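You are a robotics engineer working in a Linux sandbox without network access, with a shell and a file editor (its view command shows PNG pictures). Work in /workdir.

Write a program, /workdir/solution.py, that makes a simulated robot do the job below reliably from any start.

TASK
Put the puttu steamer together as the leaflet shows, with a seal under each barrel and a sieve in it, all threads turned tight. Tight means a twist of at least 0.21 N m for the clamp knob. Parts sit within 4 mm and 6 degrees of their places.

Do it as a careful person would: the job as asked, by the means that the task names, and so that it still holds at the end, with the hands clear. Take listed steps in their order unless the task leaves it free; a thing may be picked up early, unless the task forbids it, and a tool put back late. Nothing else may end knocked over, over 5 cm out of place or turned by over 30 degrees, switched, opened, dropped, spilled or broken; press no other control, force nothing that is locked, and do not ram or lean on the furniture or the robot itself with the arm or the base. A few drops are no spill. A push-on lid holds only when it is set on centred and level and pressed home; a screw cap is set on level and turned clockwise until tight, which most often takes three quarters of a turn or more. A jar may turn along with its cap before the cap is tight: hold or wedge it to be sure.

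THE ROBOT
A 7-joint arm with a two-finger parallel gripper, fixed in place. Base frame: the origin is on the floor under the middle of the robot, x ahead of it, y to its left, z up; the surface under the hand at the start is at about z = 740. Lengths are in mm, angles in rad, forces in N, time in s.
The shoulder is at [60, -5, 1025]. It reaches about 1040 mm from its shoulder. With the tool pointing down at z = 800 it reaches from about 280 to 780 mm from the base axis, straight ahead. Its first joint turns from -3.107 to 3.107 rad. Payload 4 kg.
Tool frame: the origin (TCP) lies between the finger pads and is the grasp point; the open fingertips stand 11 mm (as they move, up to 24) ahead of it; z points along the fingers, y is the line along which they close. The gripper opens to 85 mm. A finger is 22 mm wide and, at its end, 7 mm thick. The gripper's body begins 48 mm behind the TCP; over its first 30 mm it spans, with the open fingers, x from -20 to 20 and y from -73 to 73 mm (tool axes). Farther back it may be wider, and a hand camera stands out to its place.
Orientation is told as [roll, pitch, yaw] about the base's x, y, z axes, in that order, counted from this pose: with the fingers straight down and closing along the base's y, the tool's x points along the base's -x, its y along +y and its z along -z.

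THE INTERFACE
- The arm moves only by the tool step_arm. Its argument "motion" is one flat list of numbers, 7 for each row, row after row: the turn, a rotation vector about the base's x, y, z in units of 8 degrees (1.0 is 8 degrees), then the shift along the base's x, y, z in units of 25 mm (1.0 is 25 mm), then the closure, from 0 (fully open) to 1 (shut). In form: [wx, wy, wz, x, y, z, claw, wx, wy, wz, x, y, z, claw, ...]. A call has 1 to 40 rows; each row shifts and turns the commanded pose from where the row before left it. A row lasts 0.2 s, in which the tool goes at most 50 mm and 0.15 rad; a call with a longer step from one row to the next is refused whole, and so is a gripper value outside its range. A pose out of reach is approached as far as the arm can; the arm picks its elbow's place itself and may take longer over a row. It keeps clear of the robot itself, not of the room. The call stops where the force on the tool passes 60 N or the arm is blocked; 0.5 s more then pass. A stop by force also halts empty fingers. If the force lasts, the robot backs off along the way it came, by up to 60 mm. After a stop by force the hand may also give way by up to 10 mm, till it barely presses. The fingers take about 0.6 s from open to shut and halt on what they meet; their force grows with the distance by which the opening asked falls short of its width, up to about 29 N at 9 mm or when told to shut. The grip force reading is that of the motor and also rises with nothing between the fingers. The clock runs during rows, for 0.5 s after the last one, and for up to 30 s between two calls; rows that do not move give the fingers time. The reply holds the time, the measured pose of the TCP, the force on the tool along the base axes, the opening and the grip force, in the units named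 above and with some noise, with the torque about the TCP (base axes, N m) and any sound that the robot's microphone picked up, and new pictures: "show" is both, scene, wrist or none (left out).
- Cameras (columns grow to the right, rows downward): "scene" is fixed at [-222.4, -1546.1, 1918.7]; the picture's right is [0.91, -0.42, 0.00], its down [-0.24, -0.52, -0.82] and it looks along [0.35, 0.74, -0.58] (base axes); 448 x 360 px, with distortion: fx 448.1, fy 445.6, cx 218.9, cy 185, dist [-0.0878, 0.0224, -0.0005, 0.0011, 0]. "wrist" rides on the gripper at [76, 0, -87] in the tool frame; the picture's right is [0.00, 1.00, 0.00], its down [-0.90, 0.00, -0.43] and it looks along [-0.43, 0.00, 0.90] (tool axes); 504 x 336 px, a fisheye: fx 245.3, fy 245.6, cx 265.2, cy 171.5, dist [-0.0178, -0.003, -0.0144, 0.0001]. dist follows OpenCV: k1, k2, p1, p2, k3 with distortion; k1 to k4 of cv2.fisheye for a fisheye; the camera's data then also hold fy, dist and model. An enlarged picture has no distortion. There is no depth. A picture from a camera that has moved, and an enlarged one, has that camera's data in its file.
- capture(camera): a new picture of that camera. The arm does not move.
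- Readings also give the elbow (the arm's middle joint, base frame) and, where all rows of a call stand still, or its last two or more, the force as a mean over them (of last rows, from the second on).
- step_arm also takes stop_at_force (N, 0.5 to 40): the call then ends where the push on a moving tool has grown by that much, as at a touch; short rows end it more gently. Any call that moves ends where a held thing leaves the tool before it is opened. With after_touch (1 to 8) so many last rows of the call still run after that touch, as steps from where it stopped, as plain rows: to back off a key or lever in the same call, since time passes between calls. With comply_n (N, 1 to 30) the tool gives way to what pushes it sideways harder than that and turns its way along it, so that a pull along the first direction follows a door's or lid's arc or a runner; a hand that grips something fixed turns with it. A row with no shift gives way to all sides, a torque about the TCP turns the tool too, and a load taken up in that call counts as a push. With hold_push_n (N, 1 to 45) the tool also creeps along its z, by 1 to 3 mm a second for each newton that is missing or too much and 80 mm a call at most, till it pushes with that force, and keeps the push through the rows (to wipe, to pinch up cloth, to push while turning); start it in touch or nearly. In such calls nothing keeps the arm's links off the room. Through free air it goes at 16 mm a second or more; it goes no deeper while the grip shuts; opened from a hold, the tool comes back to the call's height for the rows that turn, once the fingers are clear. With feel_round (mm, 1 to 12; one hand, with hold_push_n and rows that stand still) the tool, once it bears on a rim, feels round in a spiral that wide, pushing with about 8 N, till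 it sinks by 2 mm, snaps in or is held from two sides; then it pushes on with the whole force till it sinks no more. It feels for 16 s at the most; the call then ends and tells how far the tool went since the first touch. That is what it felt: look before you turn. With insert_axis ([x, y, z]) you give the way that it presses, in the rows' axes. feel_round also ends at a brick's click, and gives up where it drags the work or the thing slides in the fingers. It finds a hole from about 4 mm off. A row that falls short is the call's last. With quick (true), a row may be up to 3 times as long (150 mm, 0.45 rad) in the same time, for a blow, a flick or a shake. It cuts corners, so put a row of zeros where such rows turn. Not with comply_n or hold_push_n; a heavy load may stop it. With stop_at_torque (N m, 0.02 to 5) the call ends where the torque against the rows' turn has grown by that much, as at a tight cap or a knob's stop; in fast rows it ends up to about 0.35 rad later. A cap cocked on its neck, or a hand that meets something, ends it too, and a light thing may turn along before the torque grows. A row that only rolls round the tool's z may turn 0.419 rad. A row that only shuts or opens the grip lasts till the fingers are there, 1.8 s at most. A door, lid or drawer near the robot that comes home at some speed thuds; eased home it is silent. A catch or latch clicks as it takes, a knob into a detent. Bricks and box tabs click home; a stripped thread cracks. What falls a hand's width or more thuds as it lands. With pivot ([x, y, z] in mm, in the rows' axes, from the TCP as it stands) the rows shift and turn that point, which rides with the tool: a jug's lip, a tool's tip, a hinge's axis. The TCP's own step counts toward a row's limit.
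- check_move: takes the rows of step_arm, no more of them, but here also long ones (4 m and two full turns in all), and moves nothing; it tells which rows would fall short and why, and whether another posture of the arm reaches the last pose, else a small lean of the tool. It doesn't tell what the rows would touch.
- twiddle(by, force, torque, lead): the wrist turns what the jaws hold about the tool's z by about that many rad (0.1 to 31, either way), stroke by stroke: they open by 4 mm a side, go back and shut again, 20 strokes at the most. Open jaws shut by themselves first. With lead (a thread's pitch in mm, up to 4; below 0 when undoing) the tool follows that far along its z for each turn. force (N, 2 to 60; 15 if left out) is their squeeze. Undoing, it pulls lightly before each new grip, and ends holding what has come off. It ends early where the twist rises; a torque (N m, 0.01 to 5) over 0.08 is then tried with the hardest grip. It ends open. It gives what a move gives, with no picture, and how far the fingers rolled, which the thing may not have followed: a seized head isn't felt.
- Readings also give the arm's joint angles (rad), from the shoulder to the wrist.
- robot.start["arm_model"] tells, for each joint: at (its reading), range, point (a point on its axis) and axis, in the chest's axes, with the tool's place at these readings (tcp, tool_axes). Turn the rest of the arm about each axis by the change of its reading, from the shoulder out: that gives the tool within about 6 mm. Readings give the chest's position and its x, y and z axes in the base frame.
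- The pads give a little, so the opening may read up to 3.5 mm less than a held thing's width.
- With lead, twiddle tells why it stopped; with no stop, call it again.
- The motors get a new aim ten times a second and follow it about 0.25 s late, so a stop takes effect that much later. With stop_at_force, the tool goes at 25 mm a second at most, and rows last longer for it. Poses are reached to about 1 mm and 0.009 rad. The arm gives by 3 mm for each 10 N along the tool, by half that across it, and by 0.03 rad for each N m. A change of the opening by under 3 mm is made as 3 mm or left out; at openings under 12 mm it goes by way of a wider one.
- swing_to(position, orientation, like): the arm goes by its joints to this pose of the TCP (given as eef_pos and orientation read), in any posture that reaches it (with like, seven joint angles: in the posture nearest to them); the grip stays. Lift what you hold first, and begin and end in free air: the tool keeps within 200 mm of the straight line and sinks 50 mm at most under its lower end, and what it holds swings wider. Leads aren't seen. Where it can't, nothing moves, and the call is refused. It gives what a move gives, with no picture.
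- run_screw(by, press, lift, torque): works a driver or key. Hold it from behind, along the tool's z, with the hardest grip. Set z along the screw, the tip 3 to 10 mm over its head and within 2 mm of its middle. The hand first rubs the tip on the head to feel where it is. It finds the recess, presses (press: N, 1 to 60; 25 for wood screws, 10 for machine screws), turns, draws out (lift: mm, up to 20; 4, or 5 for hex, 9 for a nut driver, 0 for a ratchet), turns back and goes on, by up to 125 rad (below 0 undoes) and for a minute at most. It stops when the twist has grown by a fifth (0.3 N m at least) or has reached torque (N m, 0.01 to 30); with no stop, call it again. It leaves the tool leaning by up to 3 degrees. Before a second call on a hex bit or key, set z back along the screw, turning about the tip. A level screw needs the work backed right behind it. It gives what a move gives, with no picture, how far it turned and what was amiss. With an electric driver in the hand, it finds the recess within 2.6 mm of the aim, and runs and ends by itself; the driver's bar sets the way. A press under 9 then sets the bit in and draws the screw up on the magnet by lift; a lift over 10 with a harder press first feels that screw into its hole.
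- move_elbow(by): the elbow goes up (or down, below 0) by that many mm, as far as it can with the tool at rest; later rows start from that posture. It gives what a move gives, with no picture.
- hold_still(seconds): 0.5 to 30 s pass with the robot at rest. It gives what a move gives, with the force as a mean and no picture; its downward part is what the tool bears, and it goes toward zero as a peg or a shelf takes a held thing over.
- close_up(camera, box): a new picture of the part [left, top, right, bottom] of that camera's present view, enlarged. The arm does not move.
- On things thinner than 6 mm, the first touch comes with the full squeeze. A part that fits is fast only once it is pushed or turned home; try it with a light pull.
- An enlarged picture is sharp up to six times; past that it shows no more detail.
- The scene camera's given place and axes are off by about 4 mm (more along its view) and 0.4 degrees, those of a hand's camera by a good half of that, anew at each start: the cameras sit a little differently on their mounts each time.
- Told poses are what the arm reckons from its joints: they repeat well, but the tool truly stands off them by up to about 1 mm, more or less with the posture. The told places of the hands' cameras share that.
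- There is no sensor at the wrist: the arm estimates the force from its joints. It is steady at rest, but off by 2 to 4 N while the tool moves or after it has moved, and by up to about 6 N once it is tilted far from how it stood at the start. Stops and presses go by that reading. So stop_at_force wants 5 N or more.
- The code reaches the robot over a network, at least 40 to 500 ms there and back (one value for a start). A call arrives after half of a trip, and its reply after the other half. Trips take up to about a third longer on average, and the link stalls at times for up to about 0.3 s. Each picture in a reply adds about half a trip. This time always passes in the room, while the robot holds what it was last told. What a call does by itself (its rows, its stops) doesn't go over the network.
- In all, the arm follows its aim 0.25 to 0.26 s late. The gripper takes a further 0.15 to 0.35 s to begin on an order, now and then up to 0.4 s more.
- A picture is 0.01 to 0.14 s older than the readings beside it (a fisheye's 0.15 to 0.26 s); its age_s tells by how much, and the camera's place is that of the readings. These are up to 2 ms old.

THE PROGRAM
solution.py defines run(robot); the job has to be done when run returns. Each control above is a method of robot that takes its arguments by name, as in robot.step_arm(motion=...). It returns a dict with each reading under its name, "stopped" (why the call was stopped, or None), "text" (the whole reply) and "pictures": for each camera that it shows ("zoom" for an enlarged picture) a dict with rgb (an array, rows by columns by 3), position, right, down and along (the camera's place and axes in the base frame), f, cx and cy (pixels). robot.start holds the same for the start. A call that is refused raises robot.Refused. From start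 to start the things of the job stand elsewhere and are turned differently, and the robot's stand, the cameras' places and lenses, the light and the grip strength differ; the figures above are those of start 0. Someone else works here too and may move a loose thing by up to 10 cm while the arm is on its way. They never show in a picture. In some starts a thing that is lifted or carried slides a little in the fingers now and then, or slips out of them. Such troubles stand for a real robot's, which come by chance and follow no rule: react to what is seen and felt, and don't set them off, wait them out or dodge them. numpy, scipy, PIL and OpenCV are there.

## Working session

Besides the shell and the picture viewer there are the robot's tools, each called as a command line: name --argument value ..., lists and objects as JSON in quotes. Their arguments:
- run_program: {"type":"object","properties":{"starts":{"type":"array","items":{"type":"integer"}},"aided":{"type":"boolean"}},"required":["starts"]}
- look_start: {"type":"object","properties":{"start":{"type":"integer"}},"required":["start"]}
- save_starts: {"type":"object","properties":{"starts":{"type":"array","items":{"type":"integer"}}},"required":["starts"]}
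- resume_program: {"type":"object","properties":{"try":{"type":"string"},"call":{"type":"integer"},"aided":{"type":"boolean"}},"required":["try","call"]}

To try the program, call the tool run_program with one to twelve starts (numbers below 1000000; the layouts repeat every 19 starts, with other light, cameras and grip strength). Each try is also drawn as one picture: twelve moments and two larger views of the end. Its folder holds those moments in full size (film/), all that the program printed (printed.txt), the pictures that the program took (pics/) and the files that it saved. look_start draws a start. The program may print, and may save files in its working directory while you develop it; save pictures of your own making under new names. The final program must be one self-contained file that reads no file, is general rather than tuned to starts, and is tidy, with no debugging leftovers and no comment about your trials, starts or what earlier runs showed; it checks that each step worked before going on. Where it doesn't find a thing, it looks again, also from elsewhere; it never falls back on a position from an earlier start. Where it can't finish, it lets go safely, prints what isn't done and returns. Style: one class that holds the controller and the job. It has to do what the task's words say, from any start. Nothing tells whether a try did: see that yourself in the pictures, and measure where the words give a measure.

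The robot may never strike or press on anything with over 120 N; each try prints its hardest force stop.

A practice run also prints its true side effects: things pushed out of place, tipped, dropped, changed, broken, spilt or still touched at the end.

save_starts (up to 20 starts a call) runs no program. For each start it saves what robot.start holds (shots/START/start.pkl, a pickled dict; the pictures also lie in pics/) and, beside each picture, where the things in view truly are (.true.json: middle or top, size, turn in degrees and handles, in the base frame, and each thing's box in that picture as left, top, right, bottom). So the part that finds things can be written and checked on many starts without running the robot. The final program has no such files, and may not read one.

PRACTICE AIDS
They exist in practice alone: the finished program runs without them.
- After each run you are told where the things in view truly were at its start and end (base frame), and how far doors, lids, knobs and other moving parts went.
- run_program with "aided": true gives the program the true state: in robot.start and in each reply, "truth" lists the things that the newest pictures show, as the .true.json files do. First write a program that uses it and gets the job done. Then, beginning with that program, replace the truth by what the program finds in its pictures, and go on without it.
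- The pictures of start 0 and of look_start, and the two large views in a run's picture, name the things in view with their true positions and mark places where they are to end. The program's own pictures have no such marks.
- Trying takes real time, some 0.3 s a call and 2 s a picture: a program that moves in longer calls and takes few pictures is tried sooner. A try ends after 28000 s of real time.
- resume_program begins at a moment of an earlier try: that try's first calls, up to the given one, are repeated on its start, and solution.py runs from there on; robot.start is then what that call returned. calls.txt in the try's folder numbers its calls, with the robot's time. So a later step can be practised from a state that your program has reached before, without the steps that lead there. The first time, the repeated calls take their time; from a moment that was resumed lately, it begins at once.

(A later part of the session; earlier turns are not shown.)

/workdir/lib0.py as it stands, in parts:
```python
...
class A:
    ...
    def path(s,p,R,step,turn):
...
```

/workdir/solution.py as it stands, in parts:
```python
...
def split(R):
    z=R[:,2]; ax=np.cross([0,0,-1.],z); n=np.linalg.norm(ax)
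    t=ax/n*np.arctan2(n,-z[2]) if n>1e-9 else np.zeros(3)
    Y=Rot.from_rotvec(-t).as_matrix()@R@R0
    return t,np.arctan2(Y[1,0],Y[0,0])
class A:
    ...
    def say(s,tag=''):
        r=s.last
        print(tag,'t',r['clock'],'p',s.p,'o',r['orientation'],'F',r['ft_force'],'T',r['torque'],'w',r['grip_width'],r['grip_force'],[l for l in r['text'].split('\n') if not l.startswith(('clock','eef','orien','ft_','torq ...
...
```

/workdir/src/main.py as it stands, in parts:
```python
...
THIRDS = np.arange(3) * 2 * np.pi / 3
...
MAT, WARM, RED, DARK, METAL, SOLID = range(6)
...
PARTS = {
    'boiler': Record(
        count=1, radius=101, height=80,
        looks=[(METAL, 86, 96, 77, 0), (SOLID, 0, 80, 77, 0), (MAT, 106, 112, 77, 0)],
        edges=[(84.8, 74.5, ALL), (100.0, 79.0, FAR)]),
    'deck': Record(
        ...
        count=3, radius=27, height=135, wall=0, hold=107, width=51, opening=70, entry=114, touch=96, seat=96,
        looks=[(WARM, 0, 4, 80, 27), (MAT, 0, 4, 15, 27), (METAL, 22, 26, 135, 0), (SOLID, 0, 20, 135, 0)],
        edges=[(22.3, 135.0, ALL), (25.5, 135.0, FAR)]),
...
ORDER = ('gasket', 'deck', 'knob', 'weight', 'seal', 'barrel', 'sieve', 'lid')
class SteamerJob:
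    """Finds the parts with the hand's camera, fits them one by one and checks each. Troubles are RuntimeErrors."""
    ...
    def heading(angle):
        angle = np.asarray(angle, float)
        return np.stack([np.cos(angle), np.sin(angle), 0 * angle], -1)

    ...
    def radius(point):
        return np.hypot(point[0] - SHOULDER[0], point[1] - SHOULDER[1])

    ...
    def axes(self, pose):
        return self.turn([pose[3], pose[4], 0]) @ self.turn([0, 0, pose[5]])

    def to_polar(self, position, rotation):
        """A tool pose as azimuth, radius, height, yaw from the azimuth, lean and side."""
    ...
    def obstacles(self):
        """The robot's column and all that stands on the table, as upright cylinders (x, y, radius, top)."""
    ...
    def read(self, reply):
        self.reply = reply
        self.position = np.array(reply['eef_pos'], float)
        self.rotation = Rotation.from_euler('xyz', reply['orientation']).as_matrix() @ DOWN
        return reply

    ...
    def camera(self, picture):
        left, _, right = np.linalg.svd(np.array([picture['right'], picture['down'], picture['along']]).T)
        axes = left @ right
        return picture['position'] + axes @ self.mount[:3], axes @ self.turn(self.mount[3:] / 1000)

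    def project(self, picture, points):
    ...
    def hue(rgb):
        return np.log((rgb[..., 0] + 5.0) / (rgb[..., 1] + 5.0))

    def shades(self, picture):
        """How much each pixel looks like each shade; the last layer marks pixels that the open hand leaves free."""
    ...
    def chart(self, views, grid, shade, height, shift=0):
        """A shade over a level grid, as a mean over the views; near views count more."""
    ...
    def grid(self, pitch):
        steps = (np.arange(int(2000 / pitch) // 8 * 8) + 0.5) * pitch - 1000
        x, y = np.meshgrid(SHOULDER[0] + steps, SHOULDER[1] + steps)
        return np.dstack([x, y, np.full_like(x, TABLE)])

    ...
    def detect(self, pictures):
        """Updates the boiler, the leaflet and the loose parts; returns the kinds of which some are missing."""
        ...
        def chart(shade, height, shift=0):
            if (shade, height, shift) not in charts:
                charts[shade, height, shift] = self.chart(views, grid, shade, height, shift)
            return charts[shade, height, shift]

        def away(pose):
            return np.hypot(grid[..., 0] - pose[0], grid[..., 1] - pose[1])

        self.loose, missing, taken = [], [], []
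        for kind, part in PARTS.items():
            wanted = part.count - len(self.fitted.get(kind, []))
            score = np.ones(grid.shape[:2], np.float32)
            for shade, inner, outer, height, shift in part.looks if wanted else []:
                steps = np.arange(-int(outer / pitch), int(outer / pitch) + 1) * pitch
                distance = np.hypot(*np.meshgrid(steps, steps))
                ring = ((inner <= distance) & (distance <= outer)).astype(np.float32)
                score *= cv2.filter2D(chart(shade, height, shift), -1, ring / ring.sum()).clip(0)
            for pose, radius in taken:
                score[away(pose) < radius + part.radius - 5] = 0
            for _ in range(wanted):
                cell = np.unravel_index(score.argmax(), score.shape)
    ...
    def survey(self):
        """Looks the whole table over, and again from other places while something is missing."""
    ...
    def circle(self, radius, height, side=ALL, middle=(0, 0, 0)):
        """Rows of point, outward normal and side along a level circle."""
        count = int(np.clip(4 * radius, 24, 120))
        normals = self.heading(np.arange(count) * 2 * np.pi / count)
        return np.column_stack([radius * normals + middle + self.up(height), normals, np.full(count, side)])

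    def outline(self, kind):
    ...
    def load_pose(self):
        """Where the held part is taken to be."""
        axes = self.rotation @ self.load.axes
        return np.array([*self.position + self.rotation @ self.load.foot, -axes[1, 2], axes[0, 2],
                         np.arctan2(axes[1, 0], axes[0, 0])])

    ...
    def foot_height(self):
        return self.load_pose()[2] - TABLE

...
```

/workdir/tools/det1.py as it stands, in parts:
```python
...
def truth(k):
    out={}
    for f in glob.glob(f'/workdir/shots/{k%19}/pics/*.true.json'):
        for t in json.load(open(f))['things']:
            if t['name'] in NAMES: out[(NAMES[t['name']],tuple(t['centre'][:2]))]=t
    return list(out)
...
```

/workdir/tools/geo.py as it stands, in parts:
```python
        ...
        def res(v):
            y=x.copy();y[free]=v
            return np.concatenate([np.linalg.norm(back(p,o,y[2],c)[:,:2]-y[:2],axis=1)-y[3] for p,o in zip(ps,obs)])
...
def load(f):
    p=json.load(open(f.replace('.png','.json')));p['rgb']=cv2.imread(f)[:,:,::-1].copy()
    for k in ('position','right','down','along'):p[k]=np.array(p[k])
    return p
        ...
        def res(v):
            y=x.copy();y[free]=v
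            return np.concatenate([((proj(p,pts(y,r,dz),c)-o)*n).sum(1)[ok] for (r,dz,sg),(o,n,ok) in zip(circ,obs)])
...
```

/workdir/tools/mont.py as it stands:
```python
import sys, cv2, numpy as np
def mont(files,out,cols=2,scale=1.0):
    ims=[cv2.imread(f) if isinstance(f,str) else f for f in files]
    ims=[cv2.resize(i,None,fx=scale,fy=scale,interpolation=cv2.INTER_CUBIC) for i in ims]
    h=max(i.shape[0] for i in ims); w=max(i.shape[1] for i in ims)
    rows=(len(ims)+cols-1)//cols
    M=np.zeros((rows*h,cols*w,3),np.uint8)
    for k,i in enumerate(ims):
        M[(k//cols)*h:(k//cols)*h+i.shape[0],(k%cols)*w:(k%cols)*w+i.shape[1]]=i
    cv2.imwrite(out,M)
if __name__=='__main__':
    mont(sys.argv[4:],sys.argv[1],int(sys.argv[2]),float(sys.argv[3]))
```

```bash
                    if felt > (0.15 if lap == 0 else 0.3) and self.twist(5) - rest > (0.12 if lap == 0 else 0.27):
                        break
                self.set_fingers(PARTS['knob'].opening)
                print('tighten', lap, log, round(self.twist(8), 2))

    # ---------------------------------------------------------------- the job

    def seat(self, kind):
        """Where the next part of this kind belongs."""
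        index = len(self.fitted[kind])
        seat = (self.boiler if kind in ('gasket', 'deck', 'knob') else self.fitted['deck'][0]).copy()
        if kind == 'knob':
            seat[:3] += STUD_CIRCLE * self.heading(seat[5] + THIRDS[index])
        elif kind in ('seal', 'barrel'):
            nozzles = seat[:3] + NOZZLE_CIRCLE * self.heading(seat[5] + np.pi / 3 + THIRDS)
            seat[:3] = sorted(nozzles, key=self.radius, reverse=True)[index]
        elif kind in ('sieve', 'lid'):
            seat = self.fitted['barrel'][index].copy()
        seat[2:5] = TABLE + PARTS[kind].seat, 0, 0
        return seat

    def install(self, kind):
        part = PARTS[kind]
        if kind in ('gasket', 'deck', 'knob'):
            self.measure_boiler()
        self.pick(self.choose(kind))
        seat = self.insert(self.seat(kind))
        if kind == 'knob':
            self.run_down(seat)
        else:
            if kind in ('barrel', 'lid'):
                self.lower(self.aim[0][2] - 8, 10, step=1)
            self.release(part.width + 8)
        self.fitted[kind].append(self.confirm(kind, seat))

    def attempt(self, action, *arguments):
        """Does a step; after a trouble it frees the hand, looks the table over and tries again."""
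        for _ in range(3):
            try:
                return action(*arguments)
            except RuntimeError as trouble:
                print(f'{trouble}; looking again')
                if self.load and self.holding():
                    self.put_back()
                self.load = None
                self.rise(60)
                self.survey()
        raise RuntimeError('gave up')

    def run(self):
        pictures = self.survey()
        self.attempt(self.calibrate)
        self.detect(pictures)
        for kind in ORDER:
            while len(self.fitted[kind]) < PARTS[kind].count:
                self.attempt(self.install, kind)
            if kind == 'knob':
                self.tighten()
        self.opening = OPEN
        self.overview(self.facing, 330)


def run(robot):
    SteamerJob(robot).run()
E
cat > tools/t_det.py <<'E'
import sys,pickle,time,numpy as np,types
sys.path[:0]=['/workdir/src','/workdir/tools']
import main,det1
for k in [0,1,2,3,6,9,10,11,12,15,17,18]:
    S=pickle.load(open(f'/workdir/runs/017_start{k}/survey.pkl','rb')); t0=time.time()
    j=main.SteamerJob(types.SimpleNamespace(start=pickle.load(open(f'/workdir/shots/{k}/start.pkl','rb'))))
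    h=j.hue(np.array([p['rgb'] for p in S])); j.mat_hue=np.median(h[h<-.2])
    m=j.detect(S); tr=det1.truth(k); s=f'{k} {time.time()-t0:.1f}s {m} B{j.boiler[[0,1,5]].round(2)} L{None if j.leaflet is None else j.leaflet[[0,1,5]].round(2)}'
    last=''
    for t in j.loose:
        d=min([np.hypot(*(t.pose[:2]-c)) for n,c in tr if n==t.kind]+[999])
        s+=(f' |{t.kind[:3]}' if t.kind!=last else '')+f' {t.score*100:.0f}'+(f'({d:.0f})' if d>6 and t.kind not in('knob','deck') else ''); last=t.kind
    print(s)
E
python3 tools/t_det.py
```

```text
0 2.4s [] B[ 448.75 -118.75    3.17] L[703.77 -71.18   0.19] |dec 85 |gas 86 |sea 84 80 38 |bar 67 62 52(999) |lid 90 82 82 |sie 90 89 87 |kno 95 89 85 |wei 94
1 2.3s [] B[ 551.25 -121.25    3.12] L[ 809.17 -236.41   -0.07] |dec 84 |gas 87 |sea 83 81 66 |bar 68 67 52(990) |lid 86 77 73 |sie 90 89 87 |kno 97 96 85 |wei 93
2 2.5s [] B[ 308.75 -401.25    2.33] L[ 451.29 -555.26   -0.88] |dec 80 |gas 73(7) |sea 65 63(7) 58(8) |bar 64 57(9) 42 |lid 76(7) 69(11) 68(7) |sie 84(9) 79(7) 74 |kno 93 92 82 |wei 73(8)
3 2.2s [] B[ 378.75 -401.25    2.37] L[ 457.78 -581.12   -0.58] |dec 80 |gas 84 |sea 70 67 49 |bar 77 73 59 |lid 81(6) 74(8) 69 |sie 86 85 82 |kno 96 96 94 |wei 93
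6 2.4s [] B[ 306.25 -406.25    2.35] L[ 437.91 -623.46   -0.82] |dec 83 |gas 75 |sea 83 76 71 |bar 69 67 50 |lid 93 88 81 |sie 94 91 88 |kno 94 93 88 |wei 87
9 2.5s [] B[ 451.25 -123.75    3.14] L[ 684.38 -228.95    0.22] |dec 82 |gas 85 |sea 83 81 70 |bar 76 67 58 |lid 74 67 67 |sie 88 85 85 |kno 93 92 92 |wei 94
10 2.3s [] B[ 448.75 -121.25    3.17] L[705.73 -96.65  -0.09] |dec 80 |gas 91 |sea 74 69 51 |bar 86 82 59 |lid 89 76 75 |sie 90(7) 89(8) 87(9) |kno 94 89 88 |wei 70
11 2.4s [] B[451.25 -71.25   3.12] L[648.6   85.93  -0.22] |dec 84 |gas 79 |sea 85 80 80 |bar 72 61 53(999) |lid 95 89 88 |sie 92 90 88 |kno 92 90 89 |wei 92
12 2.4s [] B[ 376.25 -403.75    2.37] L[ 593.86 -535.62   -0.8 ] |dec 85 |gas 81 |sea 83 83 79 |bar 60 59 56 |lid 95 91 87 |sie 92 88 86 |kno 92 81 81 |wei 94
15 2.5s [] B[ 411.25 -438.75    2.38] L[ 499.73 -693.28   -0.79] |dec 82 |gas 78 |sea 82 81 77 |bar 68 67 53 |lid 90 72 54 |sie 91 90 89 |kno 96 79 71 |wei 94
17 2.5s [] B[ 501.25 -171.25    3.15] L[ 730.81 -281.79   -0.06] |dec 84 |gas 81 |sea 85 84 76 |bar 66 63 46(999) |lid 78 72 69 |sie 87 83 81 |kno 93 93 89 |wei 91
18 2.4s [] B[ 451.25 -168.75    3.12] L[ 695.79 -263.33   -0.13] |dec 82 |gas 69 |sea 82 70 63 |bar 61 50 49(999) |lid 84 83 82 |sie 86 75 64 |kno 90 85 79 |wei 93
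```

```bash
cd /workdir; python3 - <<'E'
import re
s=open('src/main.py').read()
s=s.replace("""        self.loose, missing, taken = [], [], []
        for kind, part in PARTS.items():
            wanted = part.count - len(self.fitted.get(kind, []))
            score = np.ones(grid.shape[:2], np.float32)
""","""        _, labels, sizes, _ = cv2.connectedComponentsWithStats((chart(MAT, 4) > 0.8).astype(np.uint8))
        mat = labels == 1 + np.argmax(sizes[1:, cv2.CC_STAT_AREA])
        on_table = np.zeros(mat.shape, np.float32)
        cv2.fillConvexPoly(on_table, cv2.convexHull(cv2.findNonZero(mat.astype(np.uint8))), 1)

        self.loose, missing, taken = [], [], []
        for kind, part in PARTS.items():
            wanted = part.count - len(self.fitted.get(kind, []))
            score = on_table.copy()
""")
open('src/main.py','w').write(s)
s=open('tools/t_det.py').read()
s=s.replace("import main,det1","import main,det1,cv2\nfrom mont import mont\nims=[]")
s+="""    p=S[8 if k in(2,3,6,12,15) else 9] if 0 else S[4 if k in(2,3,6,12,15) else 3]; im=p['rgb'][:,:,::-1].copy()
    L=j.leaflet; P=np.array([[0,-210,0],[0,210,0],[132,210,266],[132,-210,266]])@j.axes(L).T+L[:3]
    for a,b in zip(P,np.roll(P,1,0)):
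        for q in j.project(p,np.linspace(a,b,20)): cv2.circle(im,tuple(q.round().astype(int)),1,(0,0,255),-1)
    for x,y,r,z in j.obstacles():
        for q in j.project(p,np.array([x,y,z])+r*j.heading(np.arange(0,6.28,.3))): cv2.circle(im,tuple(q.round().astype(int)),0,(0,255,255),-1)
    ims.append(im)
mont(ims,'/workdir/v/a.png',4,1)
"""
open('tools/t_det.py','w').write(s)
E
python3 tools/t_det.py | sed 's/ B\[.*\] |dec/ dec/'
```

```text
0 2.6s [] dec 85 |gas 86 |sea 84 80 38 |bar 67 62 52(999) |lid 90 82 82 |sie 90 89 87 |kno 95 89 85 |wei 94
1 2.7s [] dec 84 |gas 87 |sea 83 81 66 |bar 68 67 52(990) |lid 86 77 73 |sie 90 89 87 |kno 97 96 85 |wei 93
2 2.6s [] dec 80 |gas 73(7) |sea 65 63(7) 58(8) |bar 64 57(9) 42 |lid 76(7) 69(11) 68(7) |sie 84(9) 79(7) 74 |kno 93 92 82 |wei 73(8)
3 2.7s [] dec 80 |gas 84 |sea 70 67 49 |bar 77 73 59 |lid 81(6) 74(8) 69 |sie 86 85 82 |kno 96 96 94 |wei 93
6 2.4s [] dec 83 |gas 75 |sea 83 76 71 |bar 69 67 50 |lid 93 88 81 |sie 94 91 88 |kno 94 93 88 |wei 87
9 2.6s [] dec 82 |gas 85 |sea 83 81 70 |bar 76 67 58 |lid 74 67 67 |sie 88 85 85 |kno 93 92 92 |wei 94
10 2.7s [] dec 80 |gas 91 |sea 74 69 51 |bar 86 82 59 |lid 89 76 75 |sie 90(7) 89(8) 87(9) |kno 94 89 88 |wei 70
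11 2.9s [] dec 84 |gas 79 |sea 85 80 80 |bar 72 61 53(999) |lid 95 89 88 |sie 92 90 88 |kno 92 90 89 |wei 92
12 2.7s [] dec 85 |gas 81 |sea 83 83 79 |bar 60 59 56 |lid 95 91 87 |sie 92 88 86 |kno 92 81 81 |wei 94
15 2.6s [] dec 82 |gas 78 |sea 82 81 77 |bar 68 67 53 |lid 90 72 54 |sie 91 90 89 |kno 96 79 71 |wei 94
17 2.7s [] dec 84 |gas 81 |sea 85 84 76 |bar 66 63 46(999) |lid 78 72 69 |sie 87 83 81 |kno 93 93 89 |wei 91
18 2.6s [] dec 82 |gas 69 |sea 82 70 63 |bar 61 50 49(999) |lid 84 83 82 |sie 86 75 64 |kno 90 85 79 |wei 93
```

View /workdir/v/a.png

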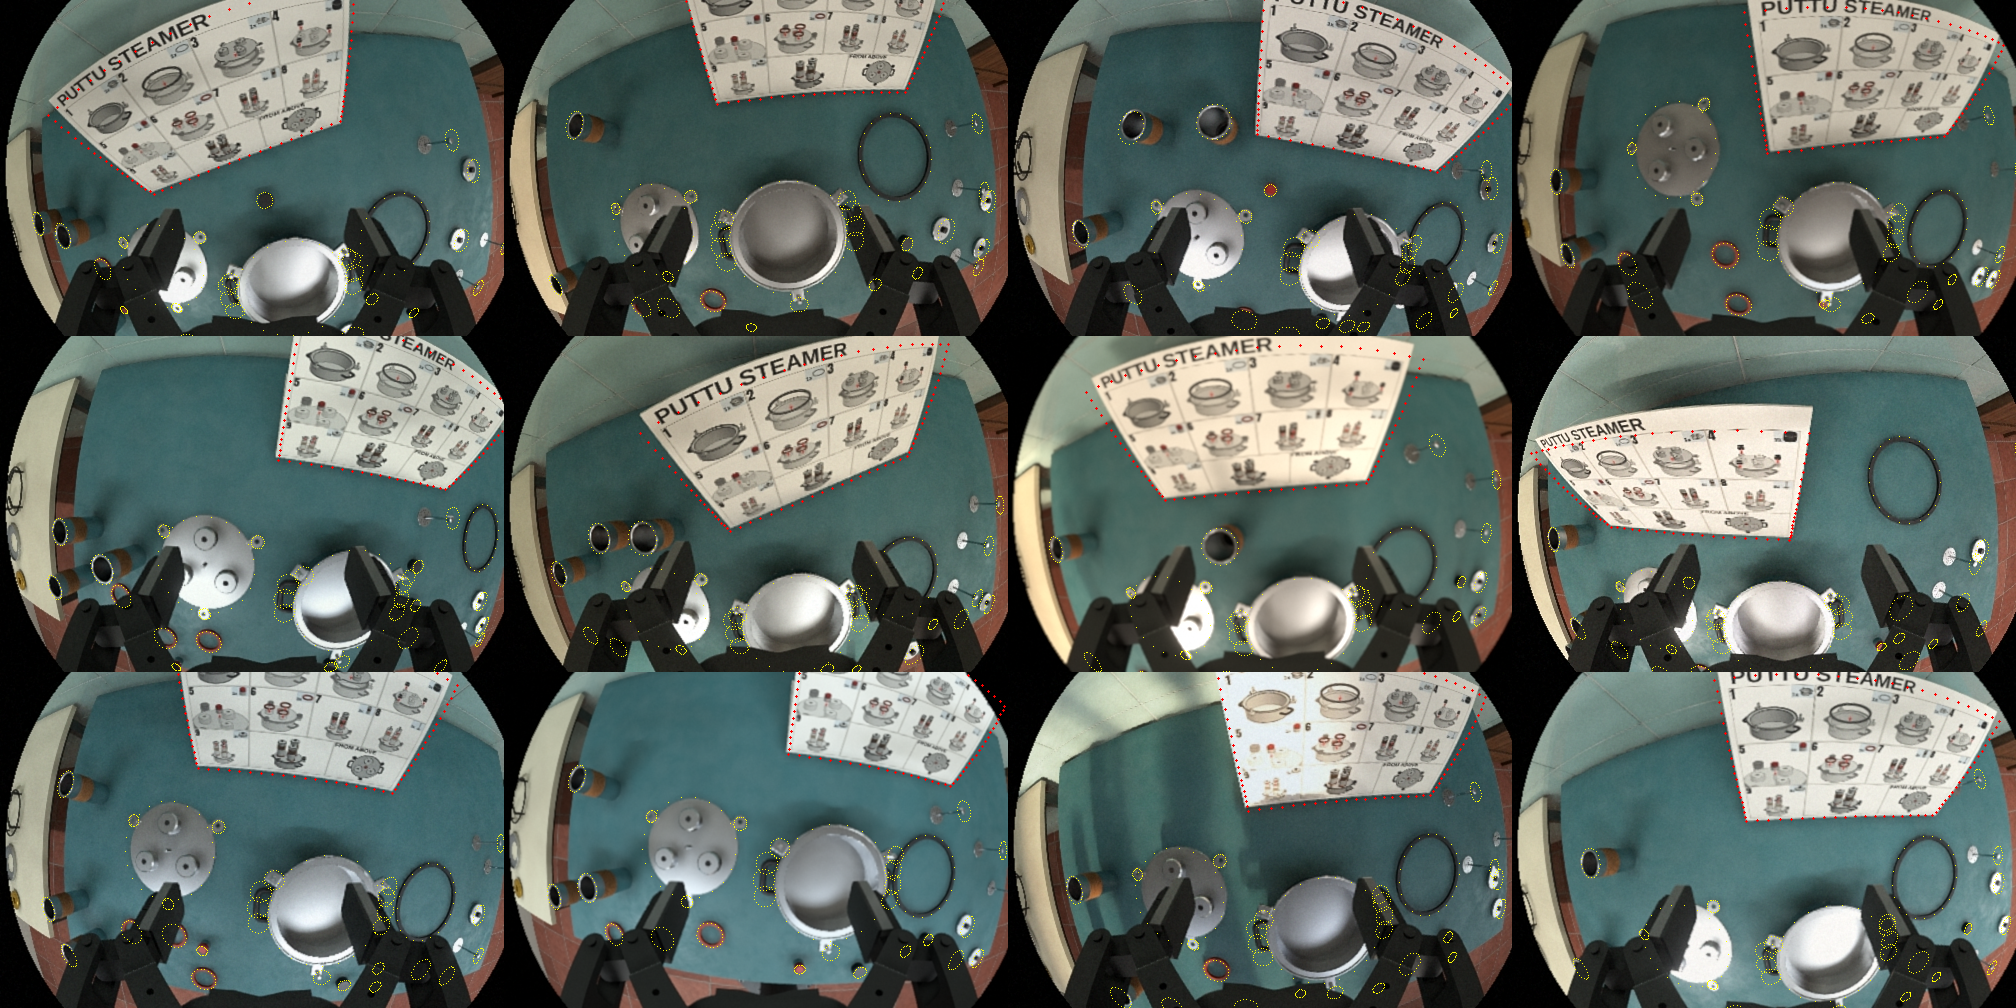

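```bash
cd /workdir; cat > tools/t_b.py <<'E'
import sys,pickle,time,numpy as np,types
sys.path[:0]=['/workdir/src','/workdir/tools']
import main,det1
main.PARTS['barrel'].count=5
for k in [0,1,2,11,17,18]:
    S=pickle.load(open(f'/workdir/runs/017_start{k}/survey.pkl','rb'))
    j=main.SteamerJob(types.SimpleNamespace(start=pickle.load(open(f'/workdir/shots/{k}/start.pkl','rb'))))
    h=j.hue(np.array([p['rgb'] for p in S])); j.mat_hue=np.median(h[h<-.2])
    m=j.detect(S); print(k,[(*t.pose[:2].round().tolist(),round(float(t.score),2)) for t in j.loose if t.kind=='barrel'],[c for n,c in det1.truth(k) if n=='barrel'])
E
python3 tools/t_b.py
```

```text
0 [(614.0, 316.0, 0.67), (644.0, 414.0, 0.62), (701.0, -746.0, 0.52), (351.0, 354.0, 0.51), (264.0, 521.0, 0.36)] [(646.0, 410.0), (354.0, 355.0), (614.0, 314.0)]
1 [(494.0, 439.0, 0.68), (821.0, 241.0, 0.67), (709.0, -744.0, 0.52), (434.0, 354.0, 0.4), (661.0, -756.0, 0.36)] [(434.0, 352.0), (821.0, 240.0), (493.0, 439.0)]
2 [(649.0, -379.0, 0.64), (741.0, -266.0, 0.57), (684.0, -36.0, 0.42), (911.0, -89.0, 0.35)] [(742.0, -275.0), (683.0, -39.0), (648.0, -382.0)]
11 [(686.0, 379.0, 0.72), (481.0, 381.0, 0.61), (704.0, -716.0, 0.53), (391.0, 486.0, 0.48), (511.0, -714.0, 0.45)] [(389.0, 486.0), (686.0, 380.0), (480.0, 382.0)]
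17 [(649.0, 284.0, 0.66), (416.0, 251.0, 0.63), (691.0, -786.0, 0.46), (426.0, 366.0, 0.35), (641.0, -784.0, 0.27)] [(427.0, 365.0), (416.0, 251.0), (648.0, 286.0)]
18 [(694.0, 231.0, 0.61), (471.0, 374.0, 0.5), (689.0, -786.0, 0.49), (376.0, 356.0, 0.37), (639.0, -789.0, 0.27)] [(380.0, 357.0), (472.0, 373.0), (695.0, 231.0)]
```

```bash
cd /workdir; cat > tools/t_b.py <<'E'
import sys,pickle,time,numpy as np,types
sys.path[:0]=['/workdir/src','/workdir/tools']
import main,det1
from main import *
np.set_printoptions(precision=2,suppress=True,linewidth=200)
main.PARTS['barrel'].count=5
F=[(WARM,0,4,80,27),(MAT,0,4,15,27),(METAL,22,26,135,0),(SOLID,0,20,135,0),(DARK,0,18,135,0),(WARM,0,20,135,0),(MAT,35,50,4,0),(WARM,0,4,122,27),(MAT,0,20,4,50)]
for k in [0,1,2,10,11,17,18]:
    S=pickle.load(open(f'/workdir/runs/017_start{k}/survey.pkl','rb'))
    j=main.SteamerJob(types.SimpleNamespace(start=pickle.load(open(f'/workdir/shots/{k}/start.pkl','rb'))))
    h=j.hue(np.array([p['rgb'] for p in S])); j.mat_hue=np.median(h[h<-.2])
    m=j.detect(S); g=j.grid(2.5); V=[(p,j.shades(p)) for p in S]; C=[j.chart(V,g,f[0],f[3],f[4]) for f in F]
    for t in j.loose:
        if t.kind=='barrel':
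            d=np.linalg.norm(g-t.pose[:3],axis=2); print(k,min(np.hypot(*(t.pose[:2]-c)) for n,c in det1.truth(k) if n=='barrel')<12,np.array([c[(d>=f[1])&(d<=f[2])].mean() for c,f in zip(C,F)]))
E
python3 tools/t_b.py | sort -k2,2
```

```text
0 False [0.63 0.97 0.93 0.93 0.   0.   0.59 0.   0.96]
0 False [0.95 0.94 0.41 0.98 0.21 0.5  0.48 0.82 0.95]
1 False [0.6  0.92 0.69 0.94 0.   0.24 0.52 0.55 0.97]
1 False [0.64 0.96 0.92 0.92 0.   0.   0.61 0.13 0.93]
10 False [0.64 0.97 0.93 0.93 0.   0.   0.61 0.08 0.89]
10 False [0.95 0.89 0.5  0.99 0.47 0.   0.53 0.64 0.49]
11 False [0.65 0.96 0.91 0.93 0.   0.   0.49 0.66 0.95]
11 False [0.78 0.98 0.59 0.99 0.   0.38 0.5  0.36 0.97]
17 False [0.5  0.97 0.6  0.9  0.   0.37 0.77 0.41 0.85]
17 False [0.6  0.96 0.89 0.9  0.   0.   0.73 0.   0.96]
18 False [0.45 0.97 0.67 0.94 0.   0.31 0.69 0.5  0.96]
18 False [0.6  0.96 0.92 0.92 0.   0.   0.71 0.   0.96]
2 False [0.63 0.87 0.8  0.8  0.   0.   0.48 0.   0.84]
0 True [0.82 0.97 0.8  0.8  0.82 0.   0.8  0.06 0.97]
0 True [0.86 0.89 0.87 0.94 0.71 0.   0.68 0.   0.8 ]
0 True [0.9  0.98 0.83 0.91 0.68 0.   0.78 0.02 0.98]
1 True [0.87 0.98 0.73 0.65 0.59 0.   0.79 0.03 0.97]
1 True [0.97 0.98 0.72 0.98 0.57 0.   0.79 0.   0.98]
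1 True [0.98 0.95 0.77 0.95 0.94 0.   0.69 0.   0.71]
10 True [0.87 0.97 0.83 0.83 0.74 0.   0.75 0.05 0.97]
10 True [0.93 0.98 0.97 0.97 0.8  0.   0.75 0.05 0.87]
10 True [0.97 0.99 0.86 0.99 0.72 0.   0.76 0.   0.98]
11 True [0.88 0.97 0.86 0.83 0.81 0.   0.78 0.09 0.97]
11 True [0.9  0.99 0.89 0.92 0.81 0.   0.79 0.   0.98]
11 True [0.97 0.68 0.81 0.89 0.9  0.01 0.72 0.   0.8 ]
17 True [0.82 0.73 0.7  0.84 0.72 0.   0.7  0.11 0.81]
17 True [0.9  0.98 0.73 0.98 0.96 0.   0.78 0.11 0.74]
17 True [0.96 0.97 0.72 0.98 0.86 0.03 0.76 0.03 0.98]
18 True [0.6  0.97 0.85 0.74 0.72 0.   0.8  0.05 0.97]
18 True [0.72 0.98 0.87 0.83 0.81 0.   0.74 0.1  0.97]
18 True [0.82 0.98 0.8  0.95 0.95 0.   0.77 0.   0.98]
2 True [0.89 0.98 0.75 0.98 0.64 0.   0.77 0.06 0.98]
2 True [0.94 0.99 0.64 0.98 0.66 0.   0.79 0.01 0.99]
2 True [0.96 0.98 0.57 0.79 0.72 0.   0.84 0.01 0.98]
```

```bash
cd /workdir; sed -i 's/(METAL, 22, 26, 135, 0), (SOLID, 0, 20, 135, 0)/(METAL, 22, 26, 135, 0), (DARK, 0, 18, 135, 0)/' src/main.py; python3 tools/t_det.py | sed 's/.*|bar/bar/; s/|lid.*//' | tr '\n' ';'
cat > src/dev.py <<'E'


# ======================= development harness =======================
import pickle as _pk, sys as _sys, os as _os, traceback as _tb, time as _time
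np.set_printoptions(precision=2, suppress=True, linewidth=220)
_log = open('log.txt', 'w', buffering=1)
_os.makedirs('fits', exist_ok=True)
_N = {'nozzle seal':'seal','boiler gasket':'gasket','barrel sieve':'sieve','clamp knob':'knob','puttu barrel':'barrel','nozzle deck':'deck','vent weight':'weight','barrel lid':'lid'}
class _Spy:
    def __init__(s, r): s._r = r; s.start = r.start; s.Refused = r.Refused; s.n = 0; s.truth = None; s.clock = 0
    def __getattr__(s, name):
        f = getattr(s._r, name)
        def g(**kw):
            s.n += 1
            r = f(**kw)
            if r.get('truth') is not None: s.truth = r['truth']
            s.clock = r.get('clock', s.clock)
            if name == 'step_arm':
                ex = [l[:110] for l in r['text'].split('\n') if not l.startswith(('clock','eef','orien','ft_','torque','grip_','joint','elbow','chest')) and l.strip()]
                g_ = {k: v for k, v in kw.items() if k != 'motion'}
                print(f"  #{s.n} t{s.clock} rows{len(kw['motion'])//7} {g_ or ''} p{r['eef_pos']} F{r['ft_force']} T{r['torque'][2]} w{r['grip_width']} j7 {r['joint angles'][6]} {ex or ''}", file=_log)
            return r
        return g
_print = print
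def print(*a, **k):
    _print(*a, **k)
    if 'file' not in k: _print('PRINT', *a, file=_log)
def _wrap(cls):
    cnt = [0]
    om = cls.measure
    def measure(s, kind, pose, spans, slack):
        t0 = _time.process_time()
        out = om(s, kind, pose, spans, slack); res, share, pic = out
        who = _sys._getframe(1).f_code.co_name; cnt[0] += 1
        tr = ''
        if s.robot.truth and kind in ORDER:
            c = [np.array(t['centre']) for t in s.robot.truth if _N.get(t['name']) == kind]
            if c:
                c = min(c, key=lambda c: np.hypot(*(c[:2] - res[:2]))) - [0, 0, PARTS[kind].height / 2]
                if kind == 'deck': c = c + 13 * s.heading(res[5] + THIRDS)[np.argmin(np.linalg.norm(c + 13 * s.heading(res[5] + THIRDS) - res[:3], axis=1))]
                if np.hypot(*(c[:2] - res[:2])) < 30: tr = f'err {res[:3] - c}'
        name = f'{cnt[0]:03d}_{who}_{kind}'
        print(f"FIT {name} #{s.robot.n} share {share:.2f} at {res[:3]} d {res[:3] - pose[:3]} {(res[3:] - pose[3:]) * 57.3} {tr}", file=_log)
        o = s.outline(kind); im = pic['rgb'][:, :, ::-1].copy(); org = s.camera(pic)[0]; ax = s.axes(res)
        o = o[o[:, 6] * np.sum((o[:, 3:6] @ ax.T) * (org - res[:3] - o[:, :3] @ ax.T), 1) >= 0]
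        for q in s.project(pic, o[:, :3] @ ax.T + res[:3]):
            if np.all(abs(q) < 2000): cv2.circle(im, tuple(np.round(q).astype(int).tolist()), 1, (0, 255, 255), -1)
        cv2.putText(im, f'{name} {share:.2f}', (4, 22), 0, .7, (0, 255, 0), 2)
        cv2.imwrite(f'fits/{name}.jpg', im)
        _pk.dump(dict(pic=pic, kind=kind, pose=np.array(pose), spans=spans, slack=slack, mount=s.mount.copy(), res=res, share=share, who=who, truth=s.robot.truth, hand=(s.position, s.rotation), width=s.reply['grip_width']), open(f'fits/{name}.pkl', 'wb'))
        return out
    cls.measure = measure
    def after(name, say):
        o = getattr(cls, name)
        def f(s, *a, **k):
            r = o(s, *a, **k); print(name.upper(), f'#{s.robot.n} t{s.robot.clock}', say(s, r, a), file=_log); return r
        setattr(cls, name, f)
    after('detect', lambda s, r, a: (_pk.dump(a[0], open(f'survey{s.robot.n}.pkl', 'wb')), r, s.boiler, [(t.kind[:3], *t.pose[:2].round().astype(int).tolist(), round(float(t.score), 2)) for t in s.loose])[1:])
    after('calibrate', lambda s, r, a: s.mount)
    after('plan_grasp', lambda s, r, a: (a[0].kind, round(s.radius(a[0].pose)), s.to_polar(a[0].pose[:3], r[0])[3:5], r[1]))
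    after('plan_placing', lambda s, r, a: s.to_polar(a[0][:3], r)[3:5])
    after('insert', lambda s, r, a: (s.load.kind, round(s.foot_height(), 1), s.load_pose()[:2] - r[:2]))
    def dump(s, r, a):
        d = {k: v for k, v in s.__dict__.items() if k != 'robot'}; _pk.dump(d, open(f'state{s.robot.n}.pkl', 'wb')); return a
    after('install', dump); after('tighten', dump)
_wrap(SteamerJob)
_RESUME = None
def run(robot):
    spy = _Spy(robot)
    if _RESUME:
        j = SteamerJob.__new__(SteamerJob); j.__dict__.update(_pk.load(open(_RESUME, 'rb'))); j.robot = spy
        j.survey0 = j.survey; first = [1]
        j.survey = lambda: None if first and first.pop() else j.survey0()
        j.calibrate = lambda: None; d0 = j.detect; f2 = [1]
        j.detect = lambda p: None if p is None else d0(p)
    else:
        j = SteamerJob(spy)
    try:
        j.run()
    except Exception:
        print(_tb.format_exc()[-900:])
    t = robot.capture(camera='wrist').get('truth') or []
    print('END', [(x['name'].split()[-1], x['centre'], x['tilt']) for x in t], file=_log)
E
cat > tools/mk.sh <<'E'
cd /workdir; cat src/main.py src/dev.py > solution.py
[ -n "$1" ] && sed -i "s|^_RESUME = None|_RESUME = '/workdir/$1'|" solution.py
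python3 -m pyflakes solution.py 2>/dev/null; python3 -c "import ast;ast.parse(open('solution.py').read())"; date
E
bash tools/mk.sh
```

```text
bar 52 50 47 ;bar 67 39 37 ;bar 44 39(9) 39 ;bar 57 53 44 ;bar 65 50 46 ;bar 56 46 42 ;bar 71 59 53 ;bar 63 60 48 ;bar 51 45 41 ;bar 68 58 52 ;bar 62 58 30 ;bar 61 49 35 ;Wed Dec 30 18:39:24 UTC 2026
```

run_program --starts '[4,2]' --aided true

```text
start 4: the program ran to its end; ended at 252 s after 134 calls; force stops 0; side effects: none; picture: runs/018_start4/film.png
truly, at the start (base frame, mm): boiler gasket middle [577.0, -329.0, 744.0], turned 172.0 degrees; nozzle deck middle [560.0, 191.0, 755.0], turned -91.0 degrees; vent weight middle [371.0, 212.0, 756.0], turned 160.0 degrees; nozzle seal middle [369.0, 137.0, 744.0], turned 163.0 degrees; puttu barrel middle [479.0, 375.0, 808.0], turned -70.0 degrees; barrel sieve middle [537.0, -533.0, 792.0], turned -80.0 degrees; barrel lid middle [381.0, -296.0, 756.0], turned 68.0 degrees; nozzle seal middle [388.0, 290.0, 744.0], turned 167.0 degrees; puttu barrel middle [593.0, 441.0, 808.0], turned 10.0 degrees; barrel sieve middle [452.0, -609.0, 792.0], turned -9.0 degrees; barrel lid middle [602.0, -628.0, 756.0], turned 87.0 degrees; nozzle seal middle [373.0, 449.0, 744.0], turned -66.0 degrees; puttu barrel middle [763.0, 327.0, 808.0], turned 39.0 degrees; barrel sieve middle [672.0, -494.0, 792.0], turned 45.0 degrees; barrel lid middle [371.0, -626.0, 756.0], turned 82.0 degrees; clamp knob middle [345.0, -464.0, 751.0], turned -9.0 degrees
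truly, at the end (base frame, mm): boiler gasket middle [550.0, -71.0, 819.0], turned -118.0 degrees; nozzle deck middle [536.0, -71.0, 839.0], turned -90.0 degrees; vent weight middle [371.0, 212.0, 756.0], turned 160.0 degrees; nozzle seal middle [369.0, 137.0, 744.0], turned 163.0 degrees; puttu barrel middle [479.0, 375.0, 808.0], turned -70.0 degrees; barrel sieve middle [537.0, -533.0, 792.0], turned -80.0 degrees; barrel lid middle [381.0, -296.0, 756.0], turned 68.0 degrees; nozzle seal middle [388.0, 290.0, 744.0], turned 167.0 degrees; puttu barrel middle [593.0, 441.0, 808.0], turned 10.0 degrees; barrel sieve middle [452.0, -609.0, 792.0], turned -9.0 degrees; barrel lid middle [602.0, -628.0, 756.0], turned 87.0 degrees; nozzle seal middle [373.0, 449.0, 744.0], turned -66.0 degrees; puttu barrel middle [763.0, 327.0, 808.0], turned 39.0 degrees; barrel sieve middle [672.0, -494.0, 792.0], turned 45.0 degrees; barrel lid middle [371.0, -626.0, 756.0], turned 82.0 degrees; clamp knob middle [345.0, -464.0, 751.0], turned -9.0 degrees
the gasket is not where it was; looking again
the boiler is not where it was; looking again
the boiler is not where it was; looking again
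the boiler is not where it was; looking again
Traceback (most recent call last):
  File "solution.py", line 1022, in run
    j.run()
    ~~~~~^^
  File "solution.py", line 935, in run
    self.attempt(self.install, kind)
    ~~~~~~~~~~~~^^^^^^^^^^^^^^^^^^^^
  File "solution.py", line 927, in attempt
    raise RuntimeError('gave up')
RuntimeError: gave up

start 2: the program ran to its end; ended at 157 s after 88 calls; force stops 0; side effects: none; picture: runs/018_start2/film.png
truly, at the start (base frame, mm): boiler gasket middle [140.0, -604.0, 744.0], turned -134.0 degrees; nozzle deck middle [520.0, -185.0, 755.0], turned -135.0 degrees; vent weight middle [510.0, -378.0, 756.0], turned -10.0 degrees; nozzle seal middle [220.0, -182.0, 744.0], turned -156.0 degrees; puttu barrel middle [742.0, -275.0, 808.0], turned 22.0 degrees; barrel sieve middle [-90.0, -651.0, 792.0], turned -169.0 degrees; barrel lid middle [-31.0, -563.0, 756.0], turned -132.0 degrees; nozzle seal middle [321.0, -139.0, 744.0], turned -173.0 degrees; puttu barrel middle [683.0, -39.0, 808.0], turned -143.0 degrees; barrel sieve middle [74.0, -443.0, 792.0], turned -5.0 degrees; barrel lid middle [120.0, -819.0, 756.0], turned -12.0 degrees; nozzle seal middle [530.0, 56.0, 744.0], turned -60.0 degrees; puttu barrel middle [648.0, -382.0, 808.0], turned 37.0 degrees; barrel sieve middle [238.0, -758.0, 792.0], turned -60.0 degrees; barrel lid middle [-56.0, -771.0, 756.0], turned -76.0 degrees; clamp knob middle [-116.0, -533.0, 751.0], turned 173.0 degrees
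truly, at the end (base frame, mm): boiler gasket middle [140.0, -604.0, 744.0], turned -134.0 degrees; nozzle deck middle [520.0, -185.0, 755.0], turned -135.0 degrees; vent weight middle [510.0, -378.0, 756.0], turned -10.0 degrees; nozzle seal middle [220.0, -182.0, 744.0], turned -156.0 degrees; puttu barrel middle [742.0, -275.0, 808.0], turned 22.0 degrees; barrel sieve middle [-90.0, -651.0, 792.0], turned -169.0 degrees; barrel lid middle [-31.0, -563.0, 756.0], turned -132.0 degrees; nozzle seal middle [321.0, -139.0, 744.0], turned -173.0 degrees; puttu barrel middle [683.0, -39.0, 808.0], turned -143.0 degrees; barrel sieve middle [74.0, -443.0, 792.0], turned -5.0 degrees; barrel lid middle [120.0, -819.0, 756.0], turned -12.0 degrees; nozzle seal middle [530.0, 56.0, 744.0], turned -60.0 degrees; puttu barrel middle [648.0, -382.0, 808.0], turned 37.0 degrees; barrel sieve middle [238.0, -758.0, 792.0], turned -60.0 degrees; barrel lid middle [-56.0, -771.0, 756.0], turned -76.0 degrees; clamp knob middle [-116.0, -533.0, 751.0], turned 173.0 degrees
the gasket is not where it was; looking again
the gasket is not where it was; looking again
the gasket is not where it was; looking again
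Traceback (most recent call last):
  File "solution.py", line 1022, in run
    j.run()
    ~~~~~^^
  File "solution.py", line 935, in run
    self.attempt(self.install, kind)
    ~~~~~~~~~~~~^^^^^^^^^^^^^^^^^^^^
  File "solution.py", line 927, in attempt
    raise RuntimeError('gave up')
RuntimeError: gave up
```

```bash
cd /workdir; grep -v '^  #' $(ls -d runs/*_start4 | tail -1)/log.txt | cut -c1-200 | head -70
```

```text
DETECT #16 t26.2 ([], array([551.25, -68.75, 740.  ,   0.  ,   0.  ,   3.16]), [('dec', 574, 194, 0.83), ('gas', 581, -329, 0.78), ('sea', 371, 141, 0.88), ('sea', 391, 291, 0.78), ('sea', 376, 451, 0
FIT 001_calibrate_deck #18 share 0.82 at [574.87 192.02 738.65] d [ 1.12 -1.73 -1.35] [-0.01 -0.09  0.68] err [  8.21 -10.14  -1.35]
FIT 002_calibrate_deck #20 share 0.83 at [574.24 191.14 737.71] d [ 0.49 -2.61 -2.29] [ 0.04 -0.07  0.64] err [  7.57 -11.02  -2.29]
FIT 003_calibrate_deck #22 share 0.84 at [573.19 190.54 737.52] d [-0.56 -3.21 -2.48] [-0.1  -0.11  0.68] err [ 6.85 10.89 -2.48]
FIT 004_calibrate_deck #24 share 0.84 at [574.56 191.18 738.16] d [ 0.81 -2.57 -1.84] [ 0.1  -0.07  0.68] err [  7.91 -10.98  -1.84]
FIT 005_calibrate_deck #26 share 0.85 at [573.45 191.85 737.64] d [-0.3  -1.9  -2.36] [0.04 0.05 0.64] err [  6.79 -10.31  -2.36]
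FIT 006_calibrate_deck #28 share 0.86 at [573.27 192.27 737.81] d [-0.48 -1.48 -2.19] [-0.05  0.09  0.63] err [ 6.6  -9.89 -2.19]
FIT 007_calibrate_deck #30 share 0.86 at [572.23 191.77 737.65] d [-1.52 -1.98 -2.35] [-0.13 -0.01  0.67] err [  5.57 -10.39  -2.35]
CALIBRATE #30 t61.2 [ 0.39  1.58 -1.36 -0.68 -0.88  1.81]
DETECT #30 t61.2 ([], array([551.25, -68.75, 740.  ,   0.  ,   0.  ,   3.17]), [('dec', 574, 191, 0.85), ('gas', 579, -329, 0.83), ('sea', 371, 139, 0.87), ('sea', 389, 291, 0.84), ('sea', 374, 451, 0
FIT 008_measure_boiler_boiler #32 share 0.78 at [550.25 -69.83 741.73] d [-1.   -1.08  1.73] [ 0.    0.   -1.64] 
PLAN_GRASP #32 t70.4 ('gasket', 614, array([3.14, 0.  ]), -1)
FIT 009_pick_gasket #34 share 0.33 at [ 578.8  -327.92  740.  ] d [0.05 0.83 0.  ] [0. 0. 0.] err [1.8  1.08 0.5 ]
PRINT the gasket is not where it was; looking again
DETECT #49 t100.5 ([], array([551.25, -68.75, 740.  ,   0.  ,   0.  ,   3.14]), [('dec', 574, 191, 0.83), ('gas', 579, -329, 0.86), ('sea', 369, 139, 0.82), ('sea', 389, 291, 0.78), ('sea', 374, 451, 
FIT 010_measure_boiler_boiler #51 share 0.77 at [549.95 -69.58 741.64] d [-1.3  -0.83  1.64] [0.   0.   0.07] 
PLAN_GRASP #51 t106.8 ('gasket', 614, array([3.14, 0.  ]), -1)
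FIT 011_pick_gasket #53 share 0.46 at [ 578.44 -327.56  740.  ] d [-0.31  1.19  0.  ] [0. 0. 0.] err [1.44 1.44 0.5 ]
PLAN_PLACING #57 t117.5 [3.92 0.  ]
FIT 012_sight_seat_boiler #59 share 0.47 at [549.3  -68.94 740.  ] d [-0.65  0.64  0.  ] [0.   0.   0.14] 
FIT 013_measure_load_gasket #60 share 0.39 at [549.69 -68.58 890.84] d [-0.04  0.9   0.  ] [0. 0. 0.] err [-0.31  1.42  0.34]
INSERT #63 t128.4 ('gasket', np.float64(75.8), array([ 0.62, -0.78]))
FIT 014_confirm_gasket #66 share 0.54 at [549.13 -68.13 816.38] d [-0.17  0.81  1.88] [0. 0. 0.] err [-0.87  2.87  0.88]
INSTALL #66 t131.6 ('gasket',)
FIT 015_measure_boiler_boiler #68 share 0.41 at [549.82 -69.8  743.36] d [-0.13 -0.22  1.72] [ 0.    0.   -0.04] 
PLAN_GRASP #68 t134.5 ('deck', 548, array([3.64, 0.  ]), 0)
FIT 016_pick_deck #70 share 0.68 at [573.03 191.46 740.  ] d [-0.72  0.21  0.  ] [ 0.    0.   -1.12] err [  6.34 -10.69   0.  ]
PLAN_PLACING #74 t146.1 [4.15 0.  ]
FIT 017_measure_load_deck #76 share 0.38 at [549.61 -69.07 890.5 ] d [0.08 0.76 0.  ] [0.   0.   0.05] err [  7.13 -10.34   0.5 ]
INSERT #79 t157.7 ('deck', np.float64(84.2), array([ 0.48, -0.47]))
FIT 018_confirm_deck #82 share 0.65 at [550.17 -70.49 824.08] d [ 0.34 -0.69  0.08] [ 0.    0.   -0.09] err [  7.64 -10.73   0.08]
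INSTALL #82 t160.5 ('deck',)
FIT 019_measure_boiler_boiler #84 share 0.30 at [549.87 -70.51 742.85] d [ 0.04 -0.71 -0.51] [ 0.    0.   -0.34] 
PRINT the boiler is not where it was; looking again
DETECT #99 t188.7 ([], array([553.75, -71.25, 740.  ,   0.  ,   0.  ,   3.16]), [('sea', 369, 139, 0.81), ('sea', 389, 291, 0.77), ('sea', 374, 451, 0.54), ('bar', 591, 441, 0.73), ('bar', 479, 376, 0
FIT 020_measure_boiler_boiler #101 share 0.27 at [549.02 -70.73 741.46] d [-4.73  0.52  1.46] [ 0.    0.   -2.34] 
PRINT the boiler is not where it was; looking again
DETECT #116 t219.8 ([], array([553.75, -68.75, 740.  ,   0.  ,   0.  ,   3.17]), [('sea', 371, 139, 0.82), ('sea', 389, 291, 0.78), ('sea', 374, 451, 0.54), ('bar', 591, 441, 0.73), ('bar', 479, 376, 
FIT 021_measure_boiler_boiler #118 share 0.29 at [548.87 -70.88 741.82] d [-4.88 -2.13  1.82] [ 0.    0.   -2.27] 
PRINT the boiler is not where it was; looking again
DETECT #133 t249.6 ([], array([553.75, -68.75, 740.  ,   0.  ,   0.  ,   3.15]), [('sea', 371, 139, 0.82), ('sea', 389, 291, 0.8), ('sea', 374, 451, 0.54), ('bar', 591, 441, 0.74), ('bar', 481, 376, 0
PRINT Traceback (most recent call last):
  File "solution.py", line 1022, in run
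    j.run()
    ~~~~~^^
  File "solution.py", line 935, in run
    self.attempt(self.install, kind)
    ~~~~~~~~~~~~^^^^^^^^^^^^^^^^^^^^
  File "solution.py", line 927, in attempt
    raise RuntimeError('gave up')
RuntimeError: gave up

END [('gasket', [550.0, -71.0, 819.0], 0), ('deck', [536.0, -71.0, 839.0], 0), ('weight', [371.0, 212.0, 756.0], 0), ('seal', [369.0, 137.0, 744.0], 0), ('barrel', [479.0, 375.0, 808.0], 0), ('sieve',
```

```bash
cd /workdir; wc -l src/main.py; d=runs/018_start4/fits; python3 tools/mont.py v/a.png 4 1 $d/008*jpg $d/009*jpg $d/012*jpg $d/013*jpg $d/014*jpg $d/015*jpg $d/017*jpg $d/019*jpg $d/016*jpg $(ls runs/018_start2/fits/*gasket.jpg | head -2) $d/018*jpg
```

```text
943 src/main.py
```

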